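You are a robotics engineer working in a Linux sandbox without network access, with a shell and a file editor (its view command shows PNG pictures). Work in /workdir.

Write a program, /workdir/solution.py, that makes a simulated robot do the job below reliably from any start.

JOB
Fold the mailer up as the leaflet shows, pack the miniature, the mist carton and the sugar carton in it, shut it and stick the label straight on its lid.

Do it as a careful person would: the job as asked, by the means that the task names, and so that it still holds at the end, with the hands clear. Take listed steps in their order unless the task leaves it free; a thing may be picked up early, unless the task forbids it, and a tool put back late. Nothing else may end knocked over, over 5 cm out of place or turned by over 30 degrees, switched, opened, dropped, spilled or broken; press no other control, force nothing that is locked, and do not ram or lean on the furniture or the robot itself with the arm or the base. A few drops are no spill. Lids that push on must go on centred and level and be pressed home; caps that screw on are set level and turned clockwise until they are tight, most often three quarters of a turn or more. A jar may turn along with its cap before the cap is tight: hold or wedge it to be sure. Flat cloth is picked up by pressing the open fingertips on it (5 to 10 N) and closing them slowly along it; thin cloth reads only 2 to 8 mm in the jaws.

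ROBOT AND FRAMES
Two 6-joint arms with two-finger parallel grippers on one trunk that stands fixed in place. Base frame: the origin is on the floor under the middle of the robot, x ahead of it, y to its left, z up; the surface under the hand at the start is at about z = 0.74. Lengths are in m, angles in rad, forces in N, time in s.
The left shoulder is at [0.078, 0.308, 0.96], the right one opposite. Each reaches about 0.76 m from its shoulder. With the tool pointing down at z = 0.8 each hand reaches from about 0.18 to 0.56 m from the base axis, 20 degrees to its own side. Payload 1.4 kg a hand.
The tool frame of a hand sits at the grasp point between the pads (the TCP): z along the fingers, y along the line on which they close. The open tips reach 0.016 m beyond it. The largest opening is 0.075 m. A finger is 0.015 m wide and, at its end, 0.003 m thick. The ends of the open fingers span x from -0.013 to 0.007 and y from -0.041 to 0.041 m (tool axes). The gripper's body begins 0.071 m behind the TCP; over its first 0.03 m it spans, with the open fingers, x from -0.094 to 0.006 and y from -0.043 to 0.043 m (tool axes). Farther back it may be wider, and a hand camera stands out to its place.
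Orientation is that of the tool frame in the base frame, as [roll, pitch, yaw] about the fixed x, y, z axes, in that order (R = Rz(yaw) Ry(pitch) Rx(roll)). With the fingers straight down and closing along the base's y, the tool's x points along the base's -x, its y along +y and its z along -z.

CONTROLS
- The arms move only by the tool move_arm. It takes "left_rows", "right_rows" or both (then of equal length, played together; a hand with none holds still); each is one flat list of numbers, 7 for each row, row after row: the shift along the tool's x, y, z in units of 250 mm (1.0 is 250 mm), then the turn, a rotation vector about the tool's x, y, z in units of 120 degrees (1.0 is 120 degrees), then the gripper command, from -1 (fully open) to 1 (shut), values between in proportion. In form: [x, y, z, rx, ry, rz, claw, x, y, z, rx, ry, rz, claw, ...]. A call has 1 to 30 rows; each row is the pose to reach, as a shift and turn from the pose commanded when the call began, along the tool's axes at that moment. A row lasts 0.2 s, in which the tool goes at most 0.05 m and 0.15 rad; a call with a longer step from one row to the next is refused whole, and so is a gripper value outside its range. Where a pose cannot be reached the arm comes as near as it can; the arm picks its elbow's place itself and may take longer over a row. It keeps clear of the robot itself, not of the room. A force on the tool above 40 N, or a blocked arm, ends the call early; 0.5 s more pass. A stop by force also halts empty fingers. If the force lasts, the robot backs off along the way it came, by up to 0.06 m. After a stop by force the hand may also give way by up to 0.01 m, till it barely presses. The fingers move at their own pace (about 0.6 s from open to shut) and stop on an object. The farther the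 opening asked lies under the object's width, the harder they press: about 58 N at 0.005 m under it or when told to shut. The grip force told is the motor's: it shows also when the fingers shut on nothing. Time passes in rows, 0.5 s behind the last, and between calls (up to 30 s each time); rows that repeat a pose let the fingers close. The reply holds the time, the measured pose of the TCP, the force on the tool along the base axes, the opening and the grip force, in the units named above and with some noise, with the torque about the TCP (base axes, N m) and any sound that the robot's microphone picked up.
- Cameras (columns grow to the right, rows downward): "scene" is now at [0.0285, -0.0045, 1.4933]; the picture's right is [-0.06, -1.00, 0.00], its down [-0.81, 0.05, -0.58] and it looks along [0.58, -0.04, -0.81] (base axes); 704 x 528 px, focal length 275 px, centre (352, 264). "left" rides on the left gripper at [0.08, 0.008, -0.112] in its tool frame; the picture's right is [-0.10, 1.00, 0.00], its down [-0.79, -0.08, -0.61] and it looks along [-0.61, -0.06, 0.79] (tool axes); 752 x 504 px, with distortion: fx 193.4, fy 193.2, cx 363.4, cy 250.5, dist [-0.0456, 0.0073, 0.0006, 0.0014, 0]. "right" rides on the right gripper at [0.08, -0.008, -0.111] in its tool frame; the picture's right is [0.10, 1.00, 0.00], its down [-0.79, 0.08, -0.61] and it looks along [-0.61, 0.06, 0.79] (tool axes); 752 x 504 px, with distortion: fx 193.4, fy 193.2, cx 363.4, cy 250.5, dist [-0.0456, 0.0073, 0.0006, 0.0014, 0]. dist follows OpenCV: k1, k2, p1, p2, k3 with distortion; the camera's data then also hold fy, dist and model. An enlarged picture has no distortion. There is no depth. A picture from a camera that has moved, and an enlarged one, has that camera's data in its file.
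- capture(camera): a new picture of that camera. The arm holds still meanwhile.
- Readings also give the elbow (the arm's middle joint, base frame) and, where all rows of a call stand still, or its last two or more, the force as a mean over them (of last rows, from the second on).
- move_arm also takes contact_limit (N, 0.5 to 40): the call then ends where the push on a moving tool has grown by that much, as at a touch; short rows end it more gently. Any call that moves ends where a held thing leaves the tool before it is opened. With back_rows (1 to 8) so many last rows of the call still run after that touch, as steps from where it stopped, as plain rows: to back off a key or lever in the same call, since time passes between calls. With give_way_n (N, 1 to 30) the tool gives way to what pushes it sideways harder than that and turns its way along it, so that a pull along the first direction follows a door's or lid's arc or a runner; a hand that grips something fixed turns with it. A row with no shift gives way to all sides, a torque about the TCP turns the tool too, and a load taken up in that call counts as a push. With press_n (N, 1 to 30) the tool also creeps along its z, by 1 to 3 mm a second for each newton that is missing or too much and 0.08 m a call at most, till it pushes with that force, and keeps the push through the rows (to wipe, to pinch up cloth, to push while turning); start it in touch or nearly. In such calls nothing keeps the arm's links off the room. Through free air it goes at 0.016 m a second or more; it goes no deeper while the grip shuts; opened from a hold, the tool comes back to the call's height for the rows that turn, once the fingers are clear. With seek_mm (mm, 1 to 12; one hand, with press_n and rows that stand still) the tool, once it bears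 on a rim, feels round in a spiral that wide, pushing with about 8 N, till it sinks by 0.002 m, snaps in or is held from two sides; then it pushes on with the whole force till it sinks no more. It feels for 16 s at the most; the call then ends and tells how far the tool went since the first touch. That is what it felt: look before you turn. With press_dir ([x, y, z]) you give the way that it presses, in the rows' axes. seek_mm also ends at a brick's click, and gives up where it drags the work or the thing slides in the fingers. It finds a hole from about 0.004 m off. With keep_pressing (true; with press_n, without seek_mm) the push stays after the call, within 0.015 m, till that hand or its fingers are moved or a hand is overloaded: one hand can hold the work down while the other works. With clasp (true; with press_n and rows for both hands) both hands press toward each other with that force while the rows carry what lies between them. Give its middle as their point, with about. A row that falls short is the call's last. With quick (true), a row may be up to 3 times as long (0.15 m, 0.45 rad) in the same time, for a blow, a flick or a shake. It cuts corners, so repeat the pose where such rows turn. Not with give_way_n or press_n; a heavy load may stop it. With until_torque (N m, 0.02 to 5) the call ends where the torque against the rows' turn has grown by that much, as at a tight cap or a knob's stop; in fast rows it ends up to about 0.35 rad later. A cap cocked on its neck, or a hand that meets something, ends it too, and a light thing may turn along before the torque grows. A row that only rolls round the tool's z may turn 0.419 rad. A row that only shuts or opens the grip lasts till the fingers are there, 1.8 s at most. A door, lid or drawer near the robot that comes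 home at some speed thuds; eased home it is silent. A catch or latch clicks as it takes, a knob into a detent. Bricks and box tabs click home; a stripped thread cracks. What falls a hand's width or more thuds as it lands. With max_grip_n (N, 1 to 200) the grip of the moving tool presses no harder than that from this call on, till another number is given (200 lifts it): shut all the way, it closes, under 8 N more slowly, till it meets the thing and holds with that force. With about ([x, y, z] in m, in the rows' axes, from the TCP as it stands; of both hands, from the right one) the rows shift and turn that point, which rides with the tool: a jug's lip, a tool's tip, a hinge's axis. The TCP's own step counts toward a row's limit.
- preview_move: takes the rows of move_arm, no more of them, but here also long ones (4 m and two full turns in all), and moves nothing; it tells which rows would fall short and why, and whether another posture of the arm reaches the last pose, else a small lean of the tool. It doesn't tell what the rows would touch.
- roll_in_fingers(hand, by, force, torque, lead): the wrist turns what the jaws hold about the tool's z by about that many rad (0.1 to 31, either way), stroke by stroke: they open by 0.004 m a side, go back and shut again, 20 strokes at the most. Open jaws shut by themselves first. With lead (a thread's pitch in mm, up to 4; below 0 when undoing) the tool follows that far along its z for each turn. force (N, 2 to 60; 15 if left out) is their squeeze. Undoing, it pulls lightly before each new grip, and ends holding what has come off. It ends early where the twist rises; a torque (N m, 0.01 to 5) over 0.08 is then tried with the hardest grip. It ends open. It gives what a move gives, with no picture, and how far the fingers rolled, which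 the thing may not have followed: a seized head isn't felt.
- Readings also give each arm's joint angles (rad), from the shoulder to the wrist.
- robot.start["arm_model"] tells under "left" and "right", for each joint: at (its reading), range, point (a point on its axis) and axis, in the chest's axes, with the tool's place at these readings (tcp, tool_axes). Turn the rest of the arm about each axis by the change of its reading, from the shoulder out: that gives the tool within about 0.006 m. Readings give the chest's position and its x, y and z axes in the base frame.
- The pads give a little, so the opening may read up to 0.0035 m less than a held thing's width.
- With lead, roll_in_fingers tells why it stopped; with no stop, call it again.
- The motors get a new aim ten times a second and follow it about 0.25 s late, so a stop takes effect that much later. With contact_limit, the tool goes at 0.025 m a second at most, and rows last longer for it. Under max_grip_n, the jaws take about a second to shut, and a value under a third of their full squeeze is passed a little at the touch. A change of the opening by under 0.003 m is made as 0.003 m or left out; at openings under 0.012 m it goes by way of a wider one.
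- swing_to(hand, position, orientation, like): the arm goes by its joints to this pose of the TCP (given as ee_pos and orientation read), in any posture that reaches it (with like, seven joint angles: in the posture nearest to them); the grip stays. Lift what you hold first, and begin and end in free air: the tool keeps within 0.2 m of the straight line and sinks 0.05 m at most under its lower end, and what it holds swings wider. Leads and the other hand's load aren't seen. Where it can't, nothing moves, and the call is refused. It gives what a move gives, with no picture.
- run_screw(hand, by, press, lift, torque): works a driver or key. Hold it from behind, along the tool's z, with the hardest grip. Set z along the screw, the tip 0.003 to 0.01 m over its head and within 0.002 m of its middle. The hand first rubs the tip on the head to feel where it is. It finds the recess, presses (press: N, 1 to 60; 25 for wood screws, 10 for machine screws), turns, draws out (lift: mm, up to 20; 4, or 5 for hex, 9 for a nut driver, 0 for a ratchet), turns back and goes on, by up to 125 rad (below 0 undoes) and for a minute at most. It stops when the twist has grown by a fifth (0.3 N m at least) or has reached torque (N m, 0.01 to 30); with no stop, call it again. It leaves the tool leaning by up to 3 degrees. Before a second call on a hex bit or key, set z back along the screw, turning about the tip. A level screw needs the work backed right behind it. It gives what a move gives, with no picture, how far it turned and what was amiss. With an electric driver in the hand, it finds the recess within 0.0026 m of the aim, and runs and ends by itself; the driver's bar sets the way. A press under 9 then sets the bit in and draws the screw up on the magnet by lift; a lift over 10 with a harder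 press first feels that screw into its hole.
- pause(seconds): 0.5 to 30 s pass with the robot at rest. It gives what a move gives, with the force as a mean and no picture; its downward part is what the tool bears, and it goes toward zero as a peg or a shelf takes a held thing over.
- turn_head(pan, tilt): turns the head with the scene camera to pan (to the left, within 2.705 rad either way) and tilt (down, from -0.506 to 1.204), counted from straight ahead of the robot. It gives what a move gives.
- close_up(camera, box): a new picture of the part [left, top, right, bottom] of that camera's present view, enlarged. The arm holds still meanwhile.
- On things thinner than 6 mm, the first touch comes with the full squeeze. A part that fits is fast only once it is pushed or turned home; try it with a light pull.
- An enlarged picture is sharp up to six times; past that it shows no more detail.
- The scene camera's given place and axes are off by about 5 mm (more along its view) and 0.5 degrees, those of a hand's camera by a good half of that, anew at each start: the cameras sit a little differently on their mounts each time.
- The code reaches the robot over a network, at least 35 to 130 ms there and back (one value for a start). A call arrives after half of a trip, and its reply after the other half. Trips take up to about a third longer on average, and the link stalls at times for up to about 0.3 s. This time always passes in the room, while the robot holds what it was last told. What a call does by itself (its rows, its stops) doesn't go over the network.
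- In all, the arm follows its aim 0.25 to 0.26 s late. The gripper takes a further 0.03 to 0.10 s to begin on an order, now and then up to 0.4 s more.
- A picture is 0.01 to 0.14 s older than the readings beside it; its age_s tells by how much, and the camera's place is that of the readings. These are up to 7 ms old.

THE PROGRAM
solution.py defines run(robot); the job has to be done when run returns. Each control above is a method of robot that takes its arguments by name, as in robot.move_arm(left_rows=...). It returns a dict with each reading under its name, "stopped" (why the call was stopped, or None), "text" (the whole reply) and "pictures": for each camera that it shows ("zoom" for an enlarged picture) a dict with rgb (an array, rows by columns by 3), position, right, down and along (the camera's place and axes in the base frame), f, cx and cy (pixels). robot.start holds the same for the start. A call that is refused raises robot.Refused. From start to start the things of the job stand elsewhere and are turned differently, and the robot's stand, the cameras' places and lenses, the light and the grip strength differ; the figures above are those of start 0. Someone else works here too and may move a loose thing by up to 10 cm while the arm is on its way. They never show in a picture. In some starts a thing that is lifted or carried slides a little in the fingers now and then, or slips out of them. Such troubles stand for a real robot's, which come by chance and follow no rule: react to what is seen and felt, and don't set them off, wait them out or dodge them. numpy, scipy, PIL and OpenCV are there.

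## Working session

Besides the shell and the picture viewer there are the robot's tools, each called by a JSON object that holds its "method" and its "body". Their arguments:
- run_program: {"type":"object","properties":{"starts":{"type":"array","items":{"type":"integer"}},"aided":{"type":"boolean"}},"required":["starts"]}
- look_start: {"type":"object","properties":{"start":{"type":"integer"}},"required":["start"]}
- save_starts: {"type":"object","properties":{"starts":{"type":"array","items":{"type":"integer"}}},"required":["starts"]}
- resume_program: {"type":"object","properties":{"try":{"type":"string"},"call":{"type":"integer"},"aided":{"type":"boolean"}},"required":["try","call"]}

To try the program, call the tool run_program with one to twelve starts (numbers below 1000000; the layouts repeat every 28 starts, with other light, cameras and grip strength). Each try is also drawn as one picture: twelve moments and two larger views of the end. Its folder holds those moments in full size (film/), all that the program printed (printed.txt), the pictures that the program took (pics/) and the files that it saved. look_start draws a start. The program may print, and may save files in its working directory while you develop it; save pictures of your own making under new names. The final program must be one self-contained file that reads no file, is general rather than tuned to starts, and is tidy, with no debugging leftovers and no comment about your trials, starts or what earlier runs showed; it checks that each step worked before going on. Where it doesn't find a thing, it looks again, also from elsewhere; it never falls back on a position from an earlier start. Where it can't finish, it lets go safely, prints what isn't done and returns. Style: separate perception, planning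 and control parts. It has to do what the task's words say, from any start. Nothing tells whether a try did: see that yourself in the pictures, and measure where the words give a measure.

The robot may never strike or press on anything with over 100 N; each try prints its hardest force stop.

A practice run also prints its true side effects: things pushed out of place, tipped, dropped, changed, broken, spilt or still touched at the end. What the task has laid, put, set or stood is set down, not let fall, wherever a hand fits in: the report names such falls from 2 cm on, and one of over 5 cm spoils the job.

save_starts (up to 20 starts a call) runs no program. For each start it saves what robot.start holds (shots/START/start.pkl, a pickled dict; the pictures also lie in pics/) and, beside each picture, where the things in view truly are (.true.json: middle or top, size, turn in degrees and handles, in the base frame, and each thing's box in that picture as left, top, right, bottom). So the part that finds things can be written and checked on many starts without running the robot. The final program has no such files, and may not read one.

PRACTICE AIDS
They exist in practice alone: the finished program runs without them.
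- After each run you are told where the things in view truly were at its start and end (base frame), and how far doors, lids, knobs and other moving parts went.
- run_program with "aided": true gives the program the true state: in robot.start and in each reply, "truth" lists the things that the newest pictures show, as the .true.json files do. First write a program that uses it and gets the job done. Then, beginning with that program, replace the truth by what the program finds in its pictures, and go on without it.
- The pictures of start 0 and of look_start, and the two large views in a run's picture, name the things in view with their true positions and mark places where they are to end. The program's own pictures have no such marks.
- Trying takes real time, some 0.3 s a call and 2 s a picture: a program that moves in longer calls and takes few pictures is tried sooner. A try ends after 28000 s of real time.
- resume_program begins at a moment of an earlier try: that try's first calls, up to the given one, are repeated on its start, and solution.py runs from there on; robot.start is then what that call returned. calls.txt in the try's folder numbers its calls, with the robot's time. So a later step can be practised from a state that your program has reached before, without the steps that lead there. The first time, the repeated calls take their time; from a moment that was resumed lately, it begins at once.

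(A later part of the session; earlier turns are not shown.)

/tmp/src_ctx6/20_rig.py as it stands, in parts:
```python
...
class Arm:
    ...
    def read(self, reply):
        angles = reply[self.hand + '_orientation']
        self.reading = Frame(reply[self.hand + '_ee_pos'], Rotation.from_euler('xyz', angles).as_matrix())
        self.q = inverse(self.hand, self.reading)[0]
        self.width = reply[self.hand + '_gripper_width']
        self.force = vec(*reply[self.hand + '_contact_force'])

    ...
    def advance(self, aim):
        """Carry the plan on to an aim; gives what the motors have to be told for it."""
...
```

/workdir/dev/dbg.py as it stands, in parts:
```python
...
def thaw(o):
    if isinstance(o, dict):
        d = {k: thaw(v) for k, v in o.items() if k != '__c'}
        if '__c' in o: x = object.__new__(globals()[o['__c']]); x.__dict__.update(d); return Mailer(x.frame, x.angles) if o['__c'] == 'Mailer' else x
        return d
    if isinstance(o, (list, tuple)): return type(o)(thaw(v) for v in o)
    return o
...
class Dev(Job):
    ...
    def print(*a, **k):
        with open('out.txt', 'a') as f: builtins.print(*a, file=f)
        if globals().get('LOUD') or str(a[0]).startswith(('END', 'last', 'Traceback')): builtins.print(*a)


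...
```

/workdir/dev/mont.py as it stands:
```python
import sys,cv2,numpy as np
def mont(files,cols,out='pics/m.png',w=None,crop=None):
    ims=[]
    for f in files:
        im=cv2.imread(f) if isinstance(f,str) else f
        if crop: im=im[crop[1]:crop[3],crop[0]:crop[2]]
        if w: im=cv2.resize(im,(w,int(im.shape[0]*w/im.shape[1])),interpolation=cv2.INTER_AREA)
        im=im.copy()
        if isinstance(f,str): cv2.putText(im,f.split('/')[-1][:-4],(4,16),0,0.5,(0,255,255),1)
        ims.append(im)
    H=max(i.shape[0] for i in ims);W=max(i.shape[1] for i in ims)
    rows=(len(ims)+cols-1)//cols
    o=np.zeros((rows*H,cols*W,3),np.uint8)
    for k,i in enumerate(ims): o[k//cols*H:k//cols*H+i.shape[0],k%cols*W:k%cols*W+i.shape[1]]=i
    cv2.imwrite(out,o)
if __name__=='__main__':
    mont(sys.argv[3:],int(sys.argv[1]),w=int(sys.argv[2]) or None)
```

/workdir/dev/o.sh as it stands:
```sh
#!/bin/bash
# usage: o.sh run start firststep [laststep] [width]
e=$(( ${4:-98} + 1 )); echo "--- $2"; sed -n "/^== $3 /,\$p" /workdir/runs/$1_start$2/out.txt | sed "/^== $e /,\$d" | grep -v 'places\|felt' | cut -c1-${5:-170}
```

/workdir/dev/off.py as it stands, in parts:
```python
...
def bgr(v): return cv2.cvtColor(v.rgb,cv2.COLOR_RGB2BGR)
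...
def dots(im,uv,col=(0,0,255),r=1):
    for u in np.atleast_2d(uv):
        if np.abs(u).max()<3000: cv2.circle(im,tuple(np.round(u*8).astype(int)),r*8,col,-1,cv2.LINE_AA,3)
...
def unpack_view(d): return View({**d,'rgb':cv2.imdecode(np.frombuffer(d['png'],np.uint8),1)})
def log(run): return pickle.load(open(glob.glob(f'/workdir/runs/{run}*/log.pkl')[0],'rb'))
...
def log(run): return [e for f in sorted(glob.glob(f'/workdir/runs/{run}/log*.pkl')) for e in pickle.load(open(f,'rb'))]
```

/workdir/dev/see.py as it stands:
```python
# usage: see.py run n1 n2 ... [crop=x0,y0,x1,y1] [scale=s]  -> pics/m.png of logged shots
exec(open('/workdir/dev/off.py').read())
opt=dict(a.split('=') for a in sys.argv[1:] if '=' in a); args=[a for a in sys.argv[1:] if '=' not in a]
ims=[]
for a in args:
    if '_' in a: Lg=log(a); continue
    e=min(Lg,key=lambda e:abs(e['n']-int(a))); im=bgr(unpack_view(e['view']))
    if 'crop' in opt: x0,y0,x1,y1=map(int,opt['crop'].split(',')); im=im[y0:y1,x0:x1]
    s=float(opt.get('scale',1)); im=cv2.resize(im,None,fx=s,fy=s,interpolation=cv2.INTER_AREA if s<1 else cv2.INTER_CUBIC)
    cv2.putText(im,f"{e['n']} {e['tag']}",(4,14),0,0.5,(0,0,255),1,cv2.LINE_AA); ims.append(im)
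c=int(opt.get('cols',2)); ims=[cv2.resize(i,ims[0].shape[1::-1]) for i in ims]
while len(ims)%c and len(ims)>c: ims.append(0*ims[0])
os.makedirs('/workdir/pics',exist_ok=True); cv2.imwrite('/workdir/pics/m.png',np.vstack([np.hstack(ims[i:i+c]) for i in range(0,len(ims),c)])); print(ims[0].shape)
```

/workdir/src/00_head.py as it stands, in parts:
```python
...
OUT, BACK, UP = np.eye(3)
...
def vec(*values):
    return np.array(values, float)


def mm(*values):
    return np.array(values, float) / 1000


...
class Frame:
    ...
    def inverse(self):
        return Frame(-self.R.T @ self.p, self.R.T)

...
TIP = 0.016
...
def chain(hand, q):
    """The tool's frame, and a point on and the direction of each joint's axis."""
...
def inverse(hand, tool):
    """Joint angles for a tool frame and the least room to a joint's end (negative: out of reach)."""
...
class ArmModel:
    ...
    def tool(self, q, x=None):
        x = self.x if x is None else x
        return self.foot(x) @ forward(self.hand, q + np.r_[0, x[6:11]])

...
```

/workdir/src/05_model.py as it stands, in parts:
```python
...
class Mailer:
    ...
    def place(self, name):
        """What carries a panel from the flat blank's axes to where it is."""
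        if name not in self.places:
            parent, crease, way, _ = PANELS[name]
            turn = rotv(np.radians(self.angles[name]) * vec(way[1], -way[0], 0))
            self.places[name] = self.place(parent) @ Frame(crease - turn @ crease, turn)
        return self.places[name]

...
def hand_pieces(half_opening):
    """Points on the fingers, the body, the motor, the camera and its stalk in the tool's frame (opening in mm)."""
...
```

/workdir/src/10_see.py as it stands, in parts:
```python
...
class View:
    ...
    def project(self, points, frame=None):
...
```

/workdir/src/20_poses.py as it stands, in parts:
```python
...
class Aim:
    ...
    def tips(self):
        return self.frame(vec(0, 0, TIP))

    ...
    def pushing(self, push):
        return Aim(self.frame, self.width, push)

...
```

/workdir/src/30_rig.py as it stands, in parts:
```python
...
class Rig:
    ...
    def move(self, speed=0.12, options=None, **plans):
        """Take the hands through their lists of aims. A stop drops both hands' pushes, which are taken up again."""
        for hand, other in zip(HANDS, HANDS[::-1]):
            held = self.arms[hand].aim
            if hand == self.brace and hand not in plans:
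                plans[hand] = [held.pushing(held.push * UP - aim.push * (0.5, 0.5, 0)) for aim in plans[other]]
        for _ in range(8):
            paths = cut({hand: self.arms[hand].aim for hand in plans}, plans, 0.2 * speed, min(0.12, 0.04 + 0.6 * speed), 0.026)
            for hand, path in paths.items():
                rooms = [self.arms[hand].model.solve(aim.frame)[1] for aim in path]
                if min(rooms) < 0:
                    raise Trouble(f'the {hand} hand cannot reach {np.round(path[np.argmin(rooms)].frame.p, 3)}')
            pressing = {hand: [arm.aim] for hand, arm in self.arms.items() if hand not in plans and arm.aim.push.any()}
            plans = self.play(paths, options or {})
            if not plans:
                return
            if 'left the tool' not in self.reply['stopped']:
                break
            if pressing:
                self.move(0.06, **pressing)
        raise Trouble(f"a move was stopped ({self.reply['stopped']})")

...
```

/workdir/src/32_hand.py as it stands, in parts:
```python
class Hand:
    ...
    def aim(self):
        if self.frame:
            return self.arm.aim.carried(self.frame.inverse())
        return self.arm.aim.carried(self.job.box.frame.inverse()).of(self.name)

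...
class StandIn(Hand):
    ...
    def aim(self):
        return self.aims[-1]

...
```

View /workdir/pics/m.png

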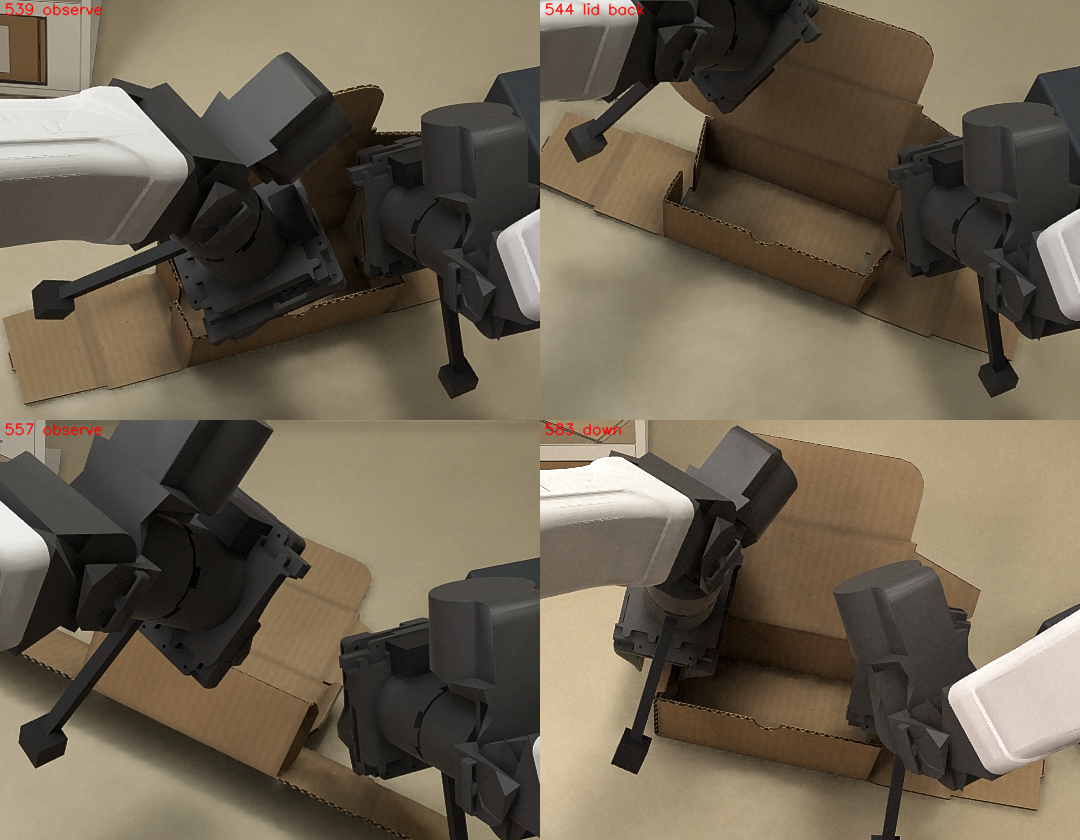

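```bash
cd /workdir && cat > dev/clicks.py <<'E'
exec(open('/workdir/dev/off.py').read())
for run in sys.argv[1:]:
    L=log(run); txt=open(f'/workdir/runs/{run}/out.txt').read(); cl=[int(x) for x in re.findall(r'#(\d+) heard: .{0,12}click',txt)]
    for st,s,h in ((5,'L','left'),(6,'R','right')):
        out=''; last=0
        for e in L:
            if e['step']==st and (e['tag']==150 or str(e['tag']).startswith(('out','down'))):
                b=thaw(e['true']); a=thaw(e['arms'])[h]; sg=-1 if s=='L' else 1
                tip=min((b.frame.inverse()(a.tool(vec(0,k*(a.width/2+.0015),TIP)))*1000*vec(sg,1,1) for k in (1,-1)),key=lambda p:p[0])
                tab=b.frame.inverse()(b.place('inner'+s)(mm(sg*234,0,1.5)))*1000
                out+=f" {'*' if any(last<c<=e['n'] for c in cl) and last else ''}{str(e['tag'])[:1]}[{b.angles['top'+s]:.0f},{b.angles['inner'+s]:.0f} f{tip[0]:.0f},{tip[1]:.0f},{tip[2]:.0f} t{abs(tab[0]):.1f},{tab[2]:.1f}]"; last=e['n']
        if out: print(run[4:],s,out)
E
python3 dev/clicks.py 075_start{0,1,2,4,7,10,13,14}
```

```text
start0 L  1[99,55 f63,6,27 t57.6,7.2] o[97,66 f80,2,32 t66.0,4.8] d[96,66 f81,-1,27 t66.2,4.7] o[76,95 f86,0,32 t76.1,4.6] d[76,96 f87,-4,23 t76.8,4.6] o[70,110 f92,-4,24 t86.9,4.3] *d[80,100 f93,-9,9 t87.0,3.1]
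start0 R  1[99,55 f65,6,27 t57.5,7.2] o[97,65 f77,6,30 t65.9,4.7] d[96,66 f79,3,23 t66.2,4.7] o[74,99 f84,7,31 t78.0,4.6] d[72,102 f88,3,18 t80.0,4.5] o[70,110 f90,6,28 t86.8,4.2] *d[80,100 f93,4,14 t86.9,3.1]
start1 L  1[99,56 f63,7,27 t57.7,7.2] o[70,110 f89,7,29 t86.9,4.3] *d[80,100 f90,6,17 t86.9,3.1]
start1 R  1[98,57 f65,4,27 t58.4,7.3] o[95,68 f77,2,28 t66.6,4.7] d[80,90 f83,-1,20 t74.2,4.6] o[70,110 f91,3,27 t86.9,4.3] *d[81,99 f92,-1,13 t86.8,3.0]
start2 L  1[99,57 f66,13,29 t59.2,6.5] o[96,66 f80,8,33 t66.0,4.8] d[96,67 f80,4,29 t66.4,4.7] o[78,92 f84,8,33 t74.8,4.6] d[77,94 f86,4,27 t75.8,4.6] o[70,110 f91,5,30 t86.8,4.3] d[79,101 f91,-2,14 t86.9,3.2]
start2 R  1[99,55 f62,5,27 t56.8,7.8] o[97,65 f75,5,27 t66.0,4.7] d[96,67 f78,2,22 t66.3,4.7] o[70,110 f89,6,29 t86.8,4.3] *d[81,100 f92,3,14 t86.8,3.0]
start4 L  1[99,56 f64,6,29 t57.4,7.3] o[70,110 f91,2,29 t86.9,4.2] *d[81,100 f92,-2,18 t86.8,3.1]
start4 R  1[99,55 f63,3,27 t57.2,7.4] o[96,66 f76,1,27 t66.1,4.8] d[94,68 f78,-4,20 t66.7,4.7] o[70,110 f91,2,29 t86.8,4.3] *d[81,99 f91,-4,14 t86.8,3.0]
start7 L  1[68,96 f70,9,27 t67.9,7.1] o[67,113 f92,9,28 t86.8,4.6] d[68,112 f92,5,19 t86.9,4.5] o[68,112 f93,7,24 t86.9,4.5] d[68,112 f92,6,18 t86.8,4.5] o[67,113 f93,7,25 t86.8,4.6] d[68,112 f92,3,17 t86.9,4.5]
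start10 L  1[98,54 f62,10,28 t55.9,8.2] o[96,66 f78,6,30 t66.2,4.7] d[95,68 f80,3,26 t66.6,4.7] o[89,76 f80,4,30 t69.1,4.7] d[87,79 f82,1,25 t70.2,4.7] o[69,110 f88,5,29 t85.5,4.4] d[72,108 f93,-3,12 t87.0,4.1] o[73,107 f91,-1,23 t86.8,3.9] d[74,106 f92,-5,10 t86.9,3.8]
start13 L  1[99,56 f64,13,28 t58.1,7.0] o[97,65 f78,8,32 t65.9,4.7] d[96,66 f80,4,28 t66.2,4.7] o[95,68 f81,5,34 t66.6,4.7] d[94,69 f82,0,29 t66.8,4.7] o[70,107 f89,1,32 t82.8,4.5] *d[82,99 f93,-10,10 t86.9,2.9]
start13 R  1[99,55 f64,4,27 t57.2,7.3] o[97,65 f76,5,30 t65.9,4.7] d[96,66 f77,3,22 t66.2,4.7] o[70,110 f90,7,29 t86.9,4.3] *d[80,100 f91,3,11 t86.9,3.1]
start14 L  1[99,57 f64,11,28 t58.7,6.8] o[97,65 f78,7,31 t65.9,4.8] d[96,66 f79,3,27 t66.2,4.7] o[81,87 f83,7,32 t72.9,4.7] d[80,90 f82,2,25 t74.2,4.6] o[70,110 f90,3,28 t86.9,4.3] *d[82,98 f91,-3,12 t86.9,2.9]
start14 R  1[99,54 f62,4,27 t56.0,8.0] o[97,65 f75,3,28 t65.8,4.8] d[96,66 f78,1,22 t66.1,4.7] o[70,110 f90,3,30 t86.9,4.3] *d[81,99 f91,1,13 t86.8,3.0]
```

```bash
cd /workdir && python3 dev/clicks.py 074_start{0,3,7,9,11,12} | cut -c1-330; grep -h "heard" runs/075_start{2,10}/out.txt | head; grep -h " 150 " runs/072*/out.txt runs/073*/out.txt | cut -c1-100; grep -h "lid back" runs/07[245]*/out.txt | cut -c1-100
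```

```text
start0 L  1[99,56 f63,7,28 t57.6,7.2] o[70,107 f86,7,27 t82.7,4.5] *d[81,99 f92,5,16 t86.8,3.0]
start0 R  1[99,54 f64,4,25 t57.0,7.4] o[97,65 f77,5,26 t66.0,4.7] d[96,66 f78,2,21 t66.2,4.7] o[72,108 f91,6,28 t87.0,4.0] *d[81,99 f93,2,15 t86.8,3.0]
start3 L  1[98,59 f66,10,28 t60.8,6.6] o[94,69 f77,10,27 t66.7,4.7] d[90,74 f80,8,24 t68.5,4.7] o[70,110 f91,9,29 t86.9,4.3] *d[82,99 f93,6,20 t86.9,2.9]
start3 R  1[99,54 f63,2,27 t56.6,7.7] o[97,65 f75,1,24 t65.8,4.7] d[96,66 f77,-1,22 t66.1,4.7] o[70,105 f85,3,29 t81.1,4.5] *d[81,100 f90,-2,16 t87.0,3.0]
start7 L  1[99,58 f66,12,29 t60.0,6.2] o[90,74 f79,11,28 t68.4,4.8] d[86,81 f81,10,26 t70.8,4.7] o[70,110 f92,10,30 t86.9,4.3] *d[81,99 f92,7,22 t87.0,3.0]
start7 R  1[98,57 f63,3,28 t58.4,7.7] o[97,65 f74,5,27 t65.8,4.7] d[96,66 f77,2,21 t66.1,4.7] o[70,105 f85,5,27 t81.1,4.5] *d[81,99 f92,3,17 t86.8,3.0]
start9 L  1[99,55 f63,10,29 t56.9,7.6] o[85,81 f80,9,26 t70.9,4.7] d[82,87 f84,7,24 t72.9,4.7] o[70,110 f91,10,27 t86.8,4.3] *d[82,99 f93,7,19 t86.8,2.9]
start9 R  1[99,53 f63,3,27 t55.3,8.3] o[97,65 f76,2,27 t65.8,4.7] d[97,66 f77,-1,22 t66.1,4.7] o[69,108 f87,3,27 t84.3,4.4] *d[81,99 f90,0,14 t87.0,3.0]
start11 L  1[99,58 f66,11,29 t59.5,6.4] o[96,66 f78,8,27 t66.2,4.8] d[95,67 f79,7,24 t66.5,4.7] o[70,110 f89,9,29 t87.0,4.2] *d[81,99 f92,3,16 t87.0,3.0]
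start11 R  1[99,56 f64,5,26 t58.3,6.9] o[97,65 f75,4,27 t66.0,4.7] d[96,66 f75,3,24 t66.2,4.7] o[70,110 f89,5,29 t86.8,4.3] *d[81,99 f90,4,14 t87.0,3.0]
start12 L  1[96,60 f66,8,27 t59.6,6.9] o[76,95 f84,5,27 t76.1,4.6] d[76,95 f86,3,24 t76.4,4.6] o[70,110 f91,5,28 t86.8,4.3] *d[82,99 f93,1,20 t86.8,2.9]
start12 R  1[98,56 f65,2,27 t57.8,8.1] o[97,65 f76,2,27 t65.9,4.7] d[96,66 f79,-1,23 t66.2,4.7] o[69,108 f88,3,28 t84.3,4.4] *d[82,99 f93,1,16 t86.9,2.9]
#585 heard: click
#660 heard: click
 583 150 L(e 6,-3,-2 L 2,0,-0 w40) beL=94 oL=90 tL=99 iL=58 |0,0,0 t3
 667 150 R(e 6,-4,-2 L 2,-0,-0 w39) oR=90 tR=99 iR=55 
 560 lid back L(e -1,-5,-0 L -1,3,-4 w0) Lid=-48 Fl=-4 
 546 lid back L(e -4,-3,4 L -1,3,-3 w0) Lid=-46 Fl=-4 feR=84 beR=86 |-3,6,-4
 502 lid back L(e -1,-4,-2 L -1,3,-3 w0) Lid=-46 Fl=-3 
 587 lid back L(e 1,-3,-1 L -2,3,-4 w0) Lid=-47 Fl=-3 
 525 lid back L(e 1,-4,0 L -2,4,-4 w0) Lid=-42 Fl=-3 
 547 lid back L(e -2,-1,4 L -2,4,-4 w0) F=87 Lid=-42 Fl=-3 |-1,4,-3
 522 lid back L(e -1,-4,-1 L -1,3,-4 w0) Lid=-49 Fl=-4 
 608 lid back L(e -4,-3,2 L -1,3,-3 w0) Lid=-48 Fl=-4 feR=88 |-1,4,-3
 631 lid back L(e 1,-3,-2 L -2,4,-4 w0) Lid=-48 Fl=-4 
 572 lid back L(e -0,-3,1 L -2,3,-4 w0) Lid=-44 Fl=-3 
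 539 lid back L(e -2,-4,-0 L -2,3,-4 w0) Lid=-47 Fl=-4 
 588 lid back L(e 1,-3,-3 L -2,4,-4 w0) Lid=-51 Fl=-4 
 500 lid back L(e -0,-3,-0 L -2,4,-4 w0) Lid=-51 Fl=-4 
 589 lid back L(e -1,-3,-2 L -1,3,-3 w0) Lid=-46 Fl=-3 
 528 lid back L(e -1,-5,-2 L -1,4,-3 w0) Lid=-49 Fl=-4 feR=89 
 531 lid back L(e -3,-3,1 L -1,4,-4 w0) Lid=-49 Fl=-4 feR=88 |0,3,-3
 621 lid back L(e 0,-6,-2 L -1,3,-3 w0) Lid=-48 Fl=-4 
 532 lid back L(e -0,-4,-2 L -1,4,-3 w0) Lid=-47 Fl=-4 
 539 lid back L(e -0,-4,-2 L -1,3,-3 w0) Lid=-50 Fl=-4 
 522 lid back L(e 1,-5,-2 L -2,4,-3 w0) Lid=-50 Fl=-4 
 537 lid back L(e 1,-5,-0 L -1,3,-3 w0) Lid=-50 Fl=-4 
 544 lid back L(e 6,-0,-10 L -2,3,-3 w0) Lid=-10 feR=73 beR=50 |-7,68,-40
```

```bash
cd /workdir && cat > /tmp/a.py <<'E'
exec(open('/workdir/dev/off.py').read())
for run in sys.argv[1:]:
    out=''
    for e in log(run):
        if e['step']==5 and (e['tag'] in (150,'90','lid back','raised') or str(e['tag']).startswith(('down'))):
            T=e['T']; g=lambda k: f"{T[k]['now']:.1f}" if k in T else '-'
            out+=f" {str(e['tag'])[:3]}[F{g('front wall')} B{g('back wall')} fe{g('left front ear')} be{g('left back ear')} o{g('left outer wall')}]"
    print(run[4:],out)
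E
python3 /tmp/a.py 075_start{7,10,2,0,1}; python3 dev/see.py 075_start7 558 561 075_start10 553 583 crop=120,150,420,400 scale=1.7
```

```text
start7  lid[F90.4 B90.6 fe- be- o-] rai[F87.9 B64.3 fe- be- o-] 90[F- B- fe- be96.5 o83.2] 150[F- B- fe92.3 be96.5 o90.4] dow[F- B- fe89.5 be89.5 o90.1] dow[F- B- fe89.5 be89.5 o90.1] dow[F- B- fe89.5 be89.5 o90.1]
start10  lid[F87.4 B91.3 fe- be- o-] rai[F86.8 B64.9 fe- be- o-] 90[F- B- fe- be96.1 o86.7] 150[F- B- fe90.2 be95.1 o90.2] dow[F- B- fe89.5 be89.3 o89.2] dow[F- B- fe89.5 be89.3 o89.1] dow[F- B- fe89.4 be89.4 o89.9] dow[F- B- fe89.4 be89.4 o89.9]
start2  lid[F90.6 B89.8 fe- be- o-] rai[F87.9 B63.6 fe- be- o-] 90[F- B- fe- be95.1 o82.8] 150[F- B- fe92.5 be94.8 o90.3] dow[F- B- fe89.3 be89.3 o89.2] dow[F- B- fe89.3 be89.3 o89.2] dow[F- B- fe89.4 be89.4 o89.7]
start0  lid[F91.2 B87.7 fe- be- o-] rai[F88.3 B62.9 fe- be- o-] 90[F- B- fe91.2 be- o85.8] 150[F- B- fe91.1 be94.8 o90.3] dow[F- B- fe89.3 be89.3 o89.1] dow[F- B- fe89.3 be89.3 o89.3] dow[F- B- fe89.4 be89.4 o89.7]
start1  lid[F88.1 B90.6 fe- be- o-] rai[F87.4 B63.6 fe- be- o-] 90[F- B- fe93.1 be- o85.2] 150[F- B- fe92.9 be94.4 o90.3] dow[F- B- fe89.4 be89.4 o89.7]
(425, 510, 3)
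```

View /workdir/pics/m.png

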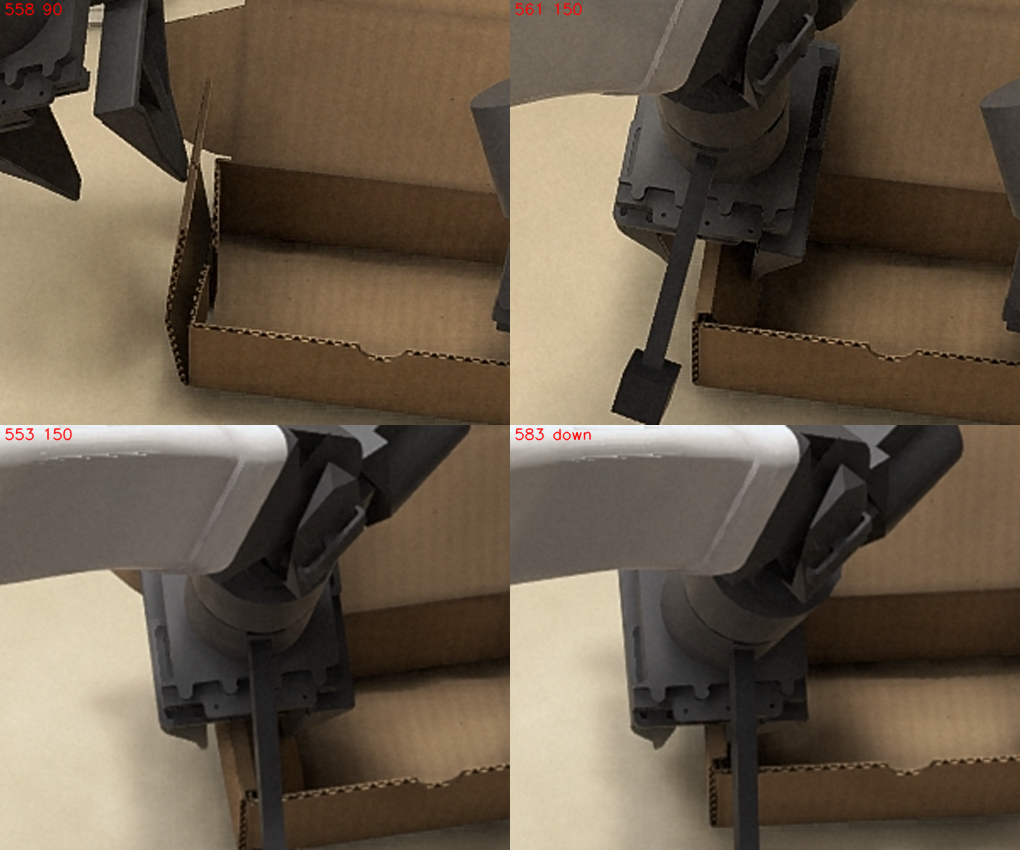

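```bash
cd /workdir && sed -n '/^def chain/,/^class ArmModel/p' src/00_head.py | head -70; grep -n "Q_LO" src/00_head.py | head -3; cat > /tmp/a.py <<'E'
exec(open('/workdir/dev/off.py').read())
for run in sys.argv[1:]:
    L=[e for e in log(run) if e['step']==5 and (e['tag'] in ('turned','lid back') or str(e['tag']).startswith(('down')))]
    for e in (L[2:4]+L[-1:] if run[-2:]!='17' else L[2:3]):
        a=thaw(e['arms'])['right']; 
        if run[-2:]=='17': a.command=a.advance(a.aim.pushing(-20*UP))
        elif e['tag']=='turned': continue
        c=a.command.frame; q=inverse('right',c)[0]; P=[c(p) for p in hand_pieces(0)]
        print(run[4:],e['tag'],q.round(2),'cam',P[4].min(0).round(3),'motor',P[3].min(0).round(3),'tip',a.command.tips.round(3),'joints',np.array(chain('right',q)[1])[2:4].round(3).tolist())
E
python3 /tmp/a.py 075_start{7,17,10,2,0,1,4,13,14,8}
```

```text
def chain(hand, q):
    """The tool's frame, and a point on and the direction of each joint's axis."""
    s = SIDE[hand]
    A = rotv([0, 0, -s * q[0]])

    def link(length, angle):
        return length * (A[:, 0] * np.sin(angle) + A[:, 2] * np.cos(angle))

    pitch = q[1] + q[2] + q[3]
    p1 = shoulder(hand) + 0.02 * A[:, 0]
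    p2 = p1 + link(UPPER_ARM, q[1])
    p3 = p2 + link(FOREARM, q[1] + q[2] - FOREARM_BEND)
    p4 = p3 + link(WRIST, pitch)
    B = A @ rotv([0, pitch, 0])
    R = B @ rotv([-s * (q[4] - np.pi / 2), 0, 0]) @ rotv([0, 0, -s * q[5]])
    points = np.array([shoulder(hand), p1, p2, p3, p4, p4])
    axes = np.array([-s * A[:, 2], A[:, 1], A[:, 1], A[:, 1], -s * B[:, 0], -s * R[:, 2]])
    return Frame(p4 + R @ WRIST_TO_TCP, R), points, axes


def forward(hand, q):
    return chain(hand, q)[0]


def joint_room(q):
    return np.minimum(q - Q_LO, Q_HI - q).min(-1)


def inverse(hand, tool):
    """Joint angles for a tool frame and the least room to a joint's end (negative: out of reach)."""
    s = SIDE[hand]
    x, y, z = (tool.p - tool.R @ WRIST_TO_TCP - shoulder(hand)).T
    yaw = np.arctan2(y, x)
    rows = tool.R.T.swapaxes(0, 1)
    ahead, aside = np.cos(yaw) * rows[0] + np.sin(yaw) * rows[1], np.cos(yaw) * rows[1] - np.sin(yaw) * rows[0]
    pitch = np.arctan2(ahead[2], rows[2][2]) % (2 * np.pi)
    r, z = np.hypot(x, y) - 0.02 - WRIST * np.sin(pitch), z - WRIST * np.cos(pitch)
    c = (r * r + z * z - UPPER_ARM ** 2 - FOREARM ** 2) / (2 * UPPER_ARM * FOREARM)
    bend = np.arccos(np.clip(c, -1, 1))
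    lift = np.arctan2(r, z) - np.arctan2(FOREARM * np.sin(bend), UPPER_ARM + FOREARM * np.cos(bend))
    elbow = bend + FOREARM_BEND
    q = vec(-s * yaw, lift, elbow, pitch - lift - elbow, np.pi / 2 + s * np.arcsin(np.clip(aside[2], -1, 1)),
            -s * np.arctan2(aside[0], aside[1])).T
    return q, np.minimum(joint_room(q), (UPPER_ARM + FOREARM - np.hypot(r, z)) / 0.15)


def levers(hand, q):
    """How the fingertips move with each joint."""
    tool, points, axes = chain(hand, q)
    return np.cross(axes, tool(vec(0, 0, TIP)) - points)


class ArmModel:
131:Q_LO = vec(-2.583, -1.536, 0.035, -1.536, 0.035, -2.059)
171:    return np.minimum(q - Q_LO, Q_HI - q).min(-1)
start7 lid back [ 0.48  0.54  2.48 -0.15  1.96  0.57] cam [ 0.168 -0.208  0.754] motor [ 0.255 -0.221  0.808] tip [ 0.328 -0.214  0.699] joints [[0.198, -0.228, 1.187], [0.278, -0.186, 0.951]]
start7 down [ 0.45  0.55  2.5  -0.04  2.09  0.54] cam [ 0.15  -0.238  0.753] motor [ 0.246 -0.247  0.8  ] tip [ 0.3   -0.264  0.7  ] joints [[0.203, -0.232, 1.185], [0.276, -0.197, 0.946]]
start17 turned [ 0.37  0.48  2.62 -0.27  1.75  0.15] cam [ 0.148 -0.274  0.767] motor [ 0.24  -0.248  0.809] tip [ 0.302 -0.234  0.696] joints [[0.193, -0.249, 1.194], [0.258, -0.223, 0.952]]
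start10 lid back [ 0.37  0.54  2.54 -0.28  1.7   0.13] cam [ 0.167 -0.264  0.76 ] motor [ 0.259 -0.236  0.804] tip [ 0.323 -0.217  0.69 ] joints [[0.205, -0.243, 1.187], [0.275, -0.216, 0.946]]
start10 down [ 0.33  0.54  2.55 -0.24  1.86  0.1 ] cam [ 0.165 -0.288  0.76 ] motor [ 0.257 -0.26   0.801] tip [ 0.32  -0.261  0.692] joints [[0.208, -0.249, 1.186], [0.276, -0.226, 0.944]]
start2 lid back [ 0.54  0.57  2.4  -0.11  1.99  0.54] cam [ 0.177 -0.194  0.752] motor [ 0.261 -0.198  0.808] tip [ 0.339 -0.194  0.7  ] joints [[0.199, -0.216, 1.182], [0.285, -0.164, 0.951]]
start2 down [0.51 0.59 2.43 0.   2.12 0.51] cam [ 0.159 -0.228  0.751] motor [ 0.252 -0.226  0.797] tip [ 0.313 -0.247  0.699] joints [[0.206, -0.219, 1.179], [0.284, -0.176, 0.943]]
start0 lid back [ 0.38  0.52  2.58 -0.29  1.71  0.21] cam [ 0.157 -0.258  0.762] motor [ 0.248 -0.241  0.805] tip [ 0.312 -0.219  0.691] joints [[0.2, -0.245, 1.189], [0.265, -0.219, 0.947]]
start0 down [ 0.34  0.52  2.59 -0.26  1.86  0.18] cam [ 0.155 -0.28   0.76 ] motor [ 0.246 -0.262  0.802] tip [ 0.308 -0.26   0.692] joints [[0.203, -0.25, 1.189], [0.266, -0.228, 0.946]]
start1 lid back [ 0.56  0.56  2.44 -0.18  1.93  0.4 ] cam [ 0.173 -0.207  0.753] motor [ 0.254 -0.191  0.807] tip [ 0.336 -0.184  0.698] joints [[0.196, -0.215, 1.183], [0.275, -0.165, 0.949]]
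start1 down [ 0.53  0.58  2.46 -0.11  2.05  0.38] cam [ 0.163 -0.235  0.751] motor [ 0.249 -0.215  0.799] tip [ 0.321 -0.229  0.697] joints [[0.202, -0.218, 1.181], [0.276, -0.175, 0.944]]
start4 lid back [ 0.59  0.57  2.44 -0.2   1.93  0.44] cam [ 0.17  -0.197  0.75 ] motor [ 0.25  -0.184  0.805] tip [ 0.333 -0.173  0.696] joints [[0.195, -0.21, 1.182], [0.271, -0.16, 0.947]]
start4 down [ 0.55  0.58  2.46 -0.13  2.05  0.41] cam [ 0.163 -0.225  0.747] motor [ 0.246 -0.208  0.798] tip [ 0.322 -0.219  0.695] joints [[0.201, -0.213, 1.18], [0.272, -0.169, 0.943]]
start13 lid back [ 0.52  0.56  2.47 -0.19  1.86  0.33] cam [ 0.165 -0.224  0.756] motor [ 0.253 -0.203  0.803] tip [ 0.323 -0.193  0.692] joints [[0.2, -0.22, 1.183], [0.274, -0.177, 0.946]]
start13 down [ 0.48  0.57  2.49 -0.12  2.    0.3 ] cam [ 0.157 -0.252  0.756] motor [ 0.248 -0.228  0.797] tip [ 0.31  -0.241  0.693] joints [[0.205, -0.224, 1.182], [0.275, -0.188, 0.942]]
start14 lid back [ 0.46  0.55  2.49 -0.2   1.84  0.26] cam [ 0.167 -0.242  0.758] motor [ 0.256 -0.22   0.803] tip [ 0.324 -0.212  0.692] joints [[0.202, -0.229, 1.184], [0.277, -0.193, 0.946]]
start14 down [ 0.42  0.56  2.51 -0.13  1.98  0.23] cam [ 0.158 -0.268  0.76 ] motor [ 0.251 -0.244  0.798] tip [ 0.31  -0.258  0.694] joints [[0.207, -0.234, 1.183], [0.277, -0.203, 0.943]]
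start8 lid back [ 0.24  0.49  2.64 -0.32  1.53 -0.02] cam [ 0.152 -0.302  0.767] motor [ 0.248 -0.277  0.807] tip [ 0.303 -0.233  0.693] joints [[0.199, -0.266, 1.193], [0.262, -0.25, 0.95]]
start8 lid back [ 0.24  0.49  2.64 -0.32  1.53 -0.02] cam [ 0.152 -0.302  0.767] motor [ 0.248 -0.277  0.807] tip [ 0.303 -0.233  0.693] joints [[0.199, -0.266, 1.193], [0.262, -0.25, 0.95]]
```

```bash
cd /workdir && for s in 0 1 4 13 14; do dev/o.sh 075 $s 13 14 190; done; python3 dev/see.py 075_start2 934 984 1010 1058 crop=130,80,600,450
```

```text
--- 0
== 13 shutting the lid state975 t=1034
#985 drawn 6/6 to [ 0.403 -0.   ] -80
 990 park |-2,-7,-2
 993 obs moved -1,-8,-1
 1005 obs tL=95 iL=85 
   lag/extra  -8/-0.6 3/0.2 -4/-0.2 -0/-0.2 -2/-0.9 -3/-1.0 1/-1.0 3/-0.8 4/-0.1 3/0.4
 1030 tucked R(e 4,5,3 L -1,6,-4 w73) Lid=61 Fl=115 
 1033 astride R(e 1,13,4 L -1,1,-7 w53) Lid=58 Fl=110 wL=116 |-9,13,7
 1036 67 R(e 1,16,1 L -1,-3,-6 w66) |-9,13,7
   lag/extra  1/-1.0 -2/-1.0 -2/-1.0
 1049 home R(e 3,12,-8 L -1,-2,-16 w69) Lid=92 Fl=88 |-9,13,7
 1052 park wL=102 |-9,13,7
 1055 park B=91 |-9,13,7
 1058 obs |-1,3,-1 moved -8,11,8
== 14 the label state1058 t=1103
 1075 obs |-2,4,-0 wL~90 wR~90
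#1076 held label (array([-0.0008, -0.0062,  0.    ]), np.float64(0.8717142375133876))
 1095 park |-2,4,-0
 1108 park |-1,3,-0
#1111 label (array([0.0023, 0.0004, 0.    ]), np.float64(-1.396783529546596))
last state 1111 t 1171.2
--- 1
== 13 shutting the lid state880 t=979
   lag/extra  -3/-0.2 2/0.1 -5/-0.3 -1/-0.3 -2/-1.0 0/-0.6 4/0.0 1/0.2 2/0.5 -0/0.1
 917 tucked R(e 7,3,-0 L -1,5,-1 w73) Lid=65 Fl=115 
 920 astride R(e 5,8,1 L -1,1,-5 w52) Lid=59 |0,5,4
 923 67 R(e 4,8,-2 L -0,-2,-5 w66) Lid=63 Fl=108 |0,5,4
   lag/extra  -1/-1.0 -1/-1.0 -0/-1.0
 936 home R(e 5,7,-6 L -1,-2,-17 w67) Lid=92 Fl=88 |0,5,4
 939 park |0,5,4
 942 park |0,5,4
 945 obs moved 0,5,4
== 14 the label state945 t=1033
 964 obs wL~90 wR~90
#965 held label (array([ 0.0021, -0.0066,  0.    ]), np.float64(0.5695876726409068))
#1000 label (array([ 0.002 , -0.0035,  0.    ]), np.float64(-1.3929987908475991))
last state 1000 t 1105.9
--- 4
== 13 shutting the lid state846 t=989
#856 drawn 6/6 to [ 0.415 -0.   ] -80
   lag/extra  -5/-0.3 3/0.3 -5/-0.1 -0/-0.1 -0/0.1 -1/-0.1 0/-0.1 1/-0.2 2/0.0 1/-0.5
 901 tucked R(e 6,5,1 L -1,5,-1 w73) Lid=63 Fl=115 
 904 astride R(e 3,10,3 L -1,1,-6 w53) Lid=58 |0,8,4
 907 67 R(e 3,10,-1 L -1,-2,-6 w66) Lid=62 Fl=108 |0,8,4
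   lag/extra  -3/-1.0 -1/-1.0 -1/-1.0
 920 home R(e 3,6,-6 L -1,-1,-18 w69) Lid=92 Fl=88 |0,7,4
 923 park |0,7,4
 926 park |0,7,4
 929 obs moved -0,6,4
== 14 the label state929 t=1070
 946 obs |-0,3,1 wL~90 wR~90
#947 held label (array([-0.0034,  0.0048,  0.    ]), np.float64(0.614537673902049))
 966 park |-0,3,-0
 979 park |-0,3,-0
#982 label (array([0.0011, 0.0031, 0.    ]), np.float64(-1.7723869298533688))
last state 982 t 1142.3
--- 13
== 13 shutting the lid state1022 t=1149
   lag/extra  -4/-0.3 3/0.3 -4/-0.0 3/0.6 -1/0.1 -0/0.1 2/0.3 0/0.3 1/0.2 2/0.4
 1059 tucked R(e 4,3,1 L -1,6,-3 w72) Lid=57 Fl=115 
 1062 astride R(e 3,9,3 L -1,1,-6 w52) |0,5,3
 1065 67 R(e 2,12,-1 L -1,-2,-7 w66) Fl=109 |0,5,3
   lag/extra  3/-0.8 -0/-1.0 -1/-1.0
 1078 home R(e 4,10,-6 L -1,-2,-17 w69) Lid=92 Fl=88 |0,5,3
 1081 park |0,5,3
 1084 park |0,5,3
 1087 obs moved 0,5,4
== 14 the label state1087 t=1205
 1102 obs wL~90 wR~90
#1103 held label (array([ 0.0033, -0.0034,  0.    ]), np.float64(-0.7551395668258749))
#1138 label (array([ 0.0032, -0.0022,  0.    ]), np.float64(-1.0609343200676735))
last state 1138 t 1274.1
--- 14
== 13 shutting the lid state892 t=980
#902 drawn 6/6 to [ 0.403 -0.02 ] -80
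 907 park |-2,-6,-0
 910 obs moved -2,-5,-0
   lag/extra  -4/-0.2 3/0.4 -5/-0.1 0/-0.2 0/-0.5 1/-0.2 5/0.6 -2/0.1 1/0.1 1/-0.2 1/-0.4
 947 tucked R(e 3,4,1 L -1,6,-2 w72) Lid=63 Fl=115 
 950 astride R(e 2,10,3 L -1,2,-6 w53) Lid=56 |-1,8,4
 953 67 R(e 2,11,-1 L -0,-2,-5 w66) Lid=61 Fl=109 |-1,8,4
   lag/extra  1/-1.0 -2/-1.0 -0/-1.0
 966 home R(e 3,9,-6 L -1,-2,-17 w69) Lid=92 Fl=88 |-1,8,4
 969 park |-1,8,4
 972 park |-1,8,4
 975 obs moved -1,6,4
== 14 the label state975 t=1054
 992 obs |-1,3,-0 wL~90 wR~90
#993 held label (array([ 0.0023, -0.0042,  0.    ]), np.float64(0.5128353209484118))
#1028 label (array([ 0.0049, -0.0058,  0.    ]), np.float64(-1.6492603529257792))
last state 1028 t 1120.6
(370, 470, 3)
```

View /workdir/pics/m.png

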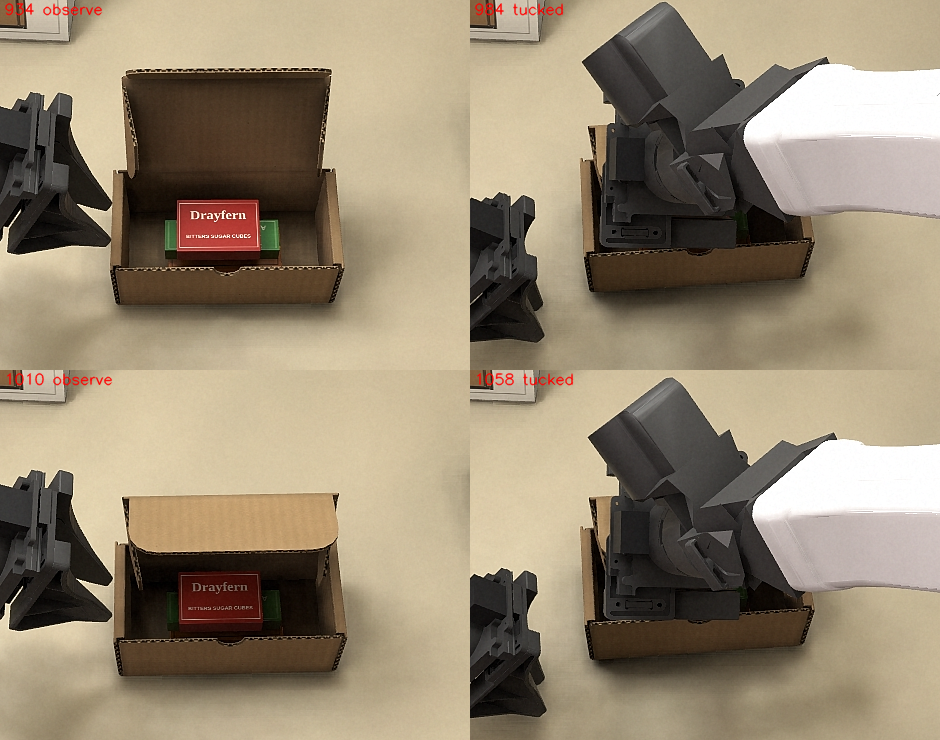

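```bash
cd /workdir && cat > /tmp/a.py <<'E'
exec(open('/workdir/dev/off.py').read())
cols=[]
for run in sys.argv[1:]:
    L=[e for e in log(run) if e['step']==13]; k=[i for i,e in enumerate(L) if e['tag']=='observe' and thaw(e['arms'])['left'].aim.push[2]<-12][0]; ims=[]
    for e in L[k-1:k+2]:
        v=unpack_view(e['view']); a=thaw(e['arms'])['left']; b=thaw(e.get('seen') or e['true']); c=v.project(b.frame(mm(-92,-20,70))).astype(int)-(38,45)
        im=cv2.resize(bgr(v)[c[1]:c[1]+90,c[0]:c[0]+66],None,fx=3,fy=3,interpolation=cv2.INTER_CUBIC)
        P=a.tool(np.array([[x,s*(a.width/2+.0012),TIP] for x in (-.006,.004) for s in (1,-1)]))
        dots(im,(v.project(P)-c+0.5)*3-0.5,(0,0,255),2); ims.append(im)
        print(run[4:],(b.frame.inverse()(P[:2]).mean(0)*1000).round(),end=' ')
    print(); cols.append(np.vstack(ims))
cv2.imwrite('/workdir/pics/m.png',np.hstack(cols))
E
python3 /tmp/a.py 075_start{0,1,2,4,13,14}
```

```text
start0 [-86. -25. 107.] start0 [-87. -27.  76.] start0 [-85. -29.  75.] 
start1 [-87. -25. 108.] start1 [-90. -23.  75.] start1 [-90. -29.  73.] 
start2 [-87. -24. 110.] start2 [-127.  -65.   12.] start2 [-127.  -67.   12.] 
start4 [-85. -25. 108.] start4 [-90. -28.  76.] start4 [-89. -31.  74.] 
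start13 [-88. -25. 107.] start13 [-89. -25.  77.] start13 [-88. -28.  76.] 
start14 [-86. -26. 108.] start14 [-89. -31.  72.] start14 [-89. -40.  72.] 
```

View /workdir/pics/m.png

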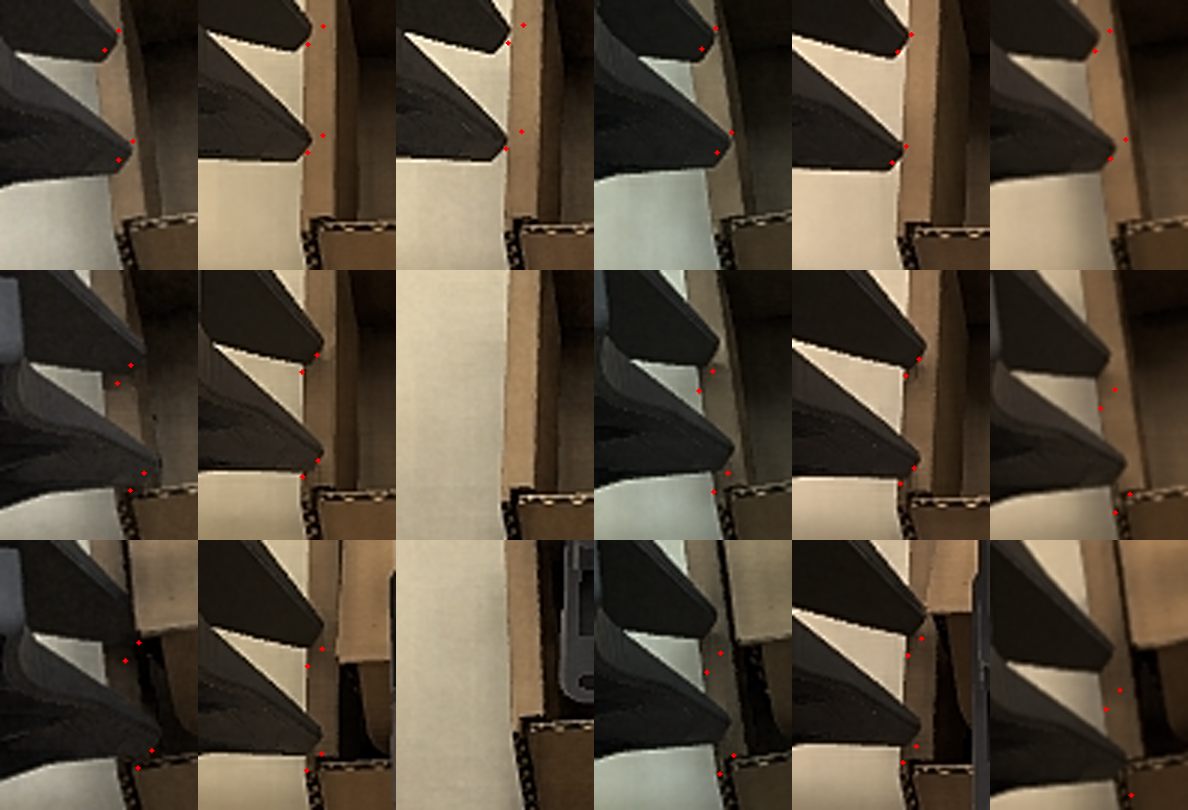

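```bash
cd /workdir && cat > dev/scan.py <<'E'
# scan.py RUN : notable lines of each start's out.txt
import sys,glob,re
for d in sorted(glob.glob(f'/workdir/runs/{sys.argv[1]}_start*'),key=lambda d:int(d.split('start')[-1])):
    step=None; out=[]; lost=0
    for l in open(d+'/out.txt'):
        l=l.rstrip()
        if l.startswith('=='):
            k=l.split()[1]
            if k==step: out.append(f'[{k}] RETRY')
            step=k; continue
        m=re.search(r'obs.*\|(-?\d+),(-?\d+),(-?\d+)',l); mv=re.search(r'moved (-?\d+),(-?\d+),(-?\d+)',l)
        big=lambda m,a,b: m and (max(abs(int(m[1])),abs(int(m[2])))>a or abs(int(m[3]))>b)
        if (re.match(r'[a-zA-Z]',l) and not l.startswith('last')) or 'MIS' in l or ('STOP' in l and 'left the tool' not in l) or 'unseen' in l or big(m,3 if step not in('13','14') else 5,2) or big(mv,12,6) or ('heard' in l and 'click' not in l):
            out.append(f'[{step}] '+re.sub(r'\w+=-?\d+ ','',l.strip())[:110])
        if 'MIS 0.' in l and float(l.split('MIS ')[1])>0.15: lost+=1
        if lost>1: break
    print(d.split('/')[-1],'|',' ; '.join(out)[:int(sys.argv[2]) if len(sys.argv)>2 else 700])
E
python3 dev/scan.py 075; for s in 0 1 2 4 7 8 10 13 14 17; do grep -c "lifted" runs/075_start$s/out.txt; done | tr '\n' ' '; grep -h "obs.*\(beL~\|beR~\|F~\|feL~\|feR~\)" runs/075_start{0,1,2,4,13,14}/out.txt | grep -o "[a-zA-Z]*~[0-9]*" | tr '\n' ' '
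```

```text
075_start0 | [0] the left back ear: the carton has slipped out of the fingers ; [0] RETRY ; [0] 180 obs moved 20,21,-8 ; [13] 1058 obs |-1,3,-1 moved -8,11,8
075_start1 | 
075_start2 | [13] shutting the lid: the flap does not go in ; [13] 995 obs  Lid~-14 Fl~45 moved 6,-11,0 MIS 0.06 ; [13] 1006 obs MIS 0.33 ; [13] RETRY ; [13] shutting the lid: the flap does not go in ; [13] 1080 obs MIS 0.31
075_start4 | 
075_start7 | [5] the back and left walls: right hand would fall short: row 7 (row 7: the arm would meet the robot's body; short ; [5] 601 obs |45,-15,24 beL~98 oL~15 tL~0 iL~0 feR~90 beR~96 moved -40,39,-29 MIS 0.18 ; [5] 612 obs |-2,-29,0 t28 Lid~-3 oL~58 moved 32,17,24 MIS 0.17
075_start8 | [0] 131 obs moved 16,3,-2 ; [5] 549 obs  B~102 Lid~-22 feR~94 beR~100 moved -4,69,-41 ; [5] the back and left walls: the left hand cannot reach [0.446 0.16  0.798] ; [5] 557 obs |-14,-29,0 t40 B~107 Lid~-18 feR~98 beR~100 moved 9,24,-6 ; [5] 568 obs |-14,-31,-0 t40 Lid~-16 oL~-8 feR~100 beR~100 MIS 0.30 ; [5] RETRY ; [5] moving the mailer: the hands cannot get at the mailer to move it ; [5] 575 obs |-14,-31,-0 t40 feR~100 beR~99 MIS 0.30
075_start10 | [5] the back and left walls: a side wall does not click home ; [5] 600 obs |-112,65,-122 t17 F~38 oL~15 tL~0 iL~0 feR~93 beR~98 moved 9,129,113 MIS 0.25 ; [5] 611 obs |-55,16,-88 t26 Lid~-19 oL~90 moved -57,98,-44 MIS 0.36
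075_start13 | [0] 145 obs moved -19,12,-8 ; [0] 174 obs moved -15,37,-65 ; [0] 199 obs moved -10,7,-12
075_start14 | 
075_start17 | [5] the back and left walls: right hand would fall short: row 8 (row 8: the arm would meet the robot's body; short ; [5] 535 obs |-24,-14,-1 t17 moved 24,4,0 MIS 0.13 ; [5] 546 obs |-3,-30,1 t40 Lid~-16 oL~-26 feR~94 moved 3,21,0 MIS 0.26 ; [5] RETRY ; [5] 555 obs |-10,-26,3 t30 F~70 B~0 Lid~-16 oL~-26 beR~106 moved 8,-10,-1 MIS 0.17
3 3 3 3 3 3 3 3 3 3 beL~ beL~100 F~86 feR~0 feR~0 feL~93 feR~0 feR~0 feR~0 feR~0 feR~0 beR~100 feR~94 beL~96 F~87 feR~0 feL~94 beR~94 feR~94 beL~96 F~86 feL~94 beR~97 feR~94 beL~94 F~85 feL~92 beR~98 feR~92 beL~100 F~86 feL~90 beR~100 feR~93 beL~96 F~86 feR~0 feL~94 beR~100 feR~96 
```

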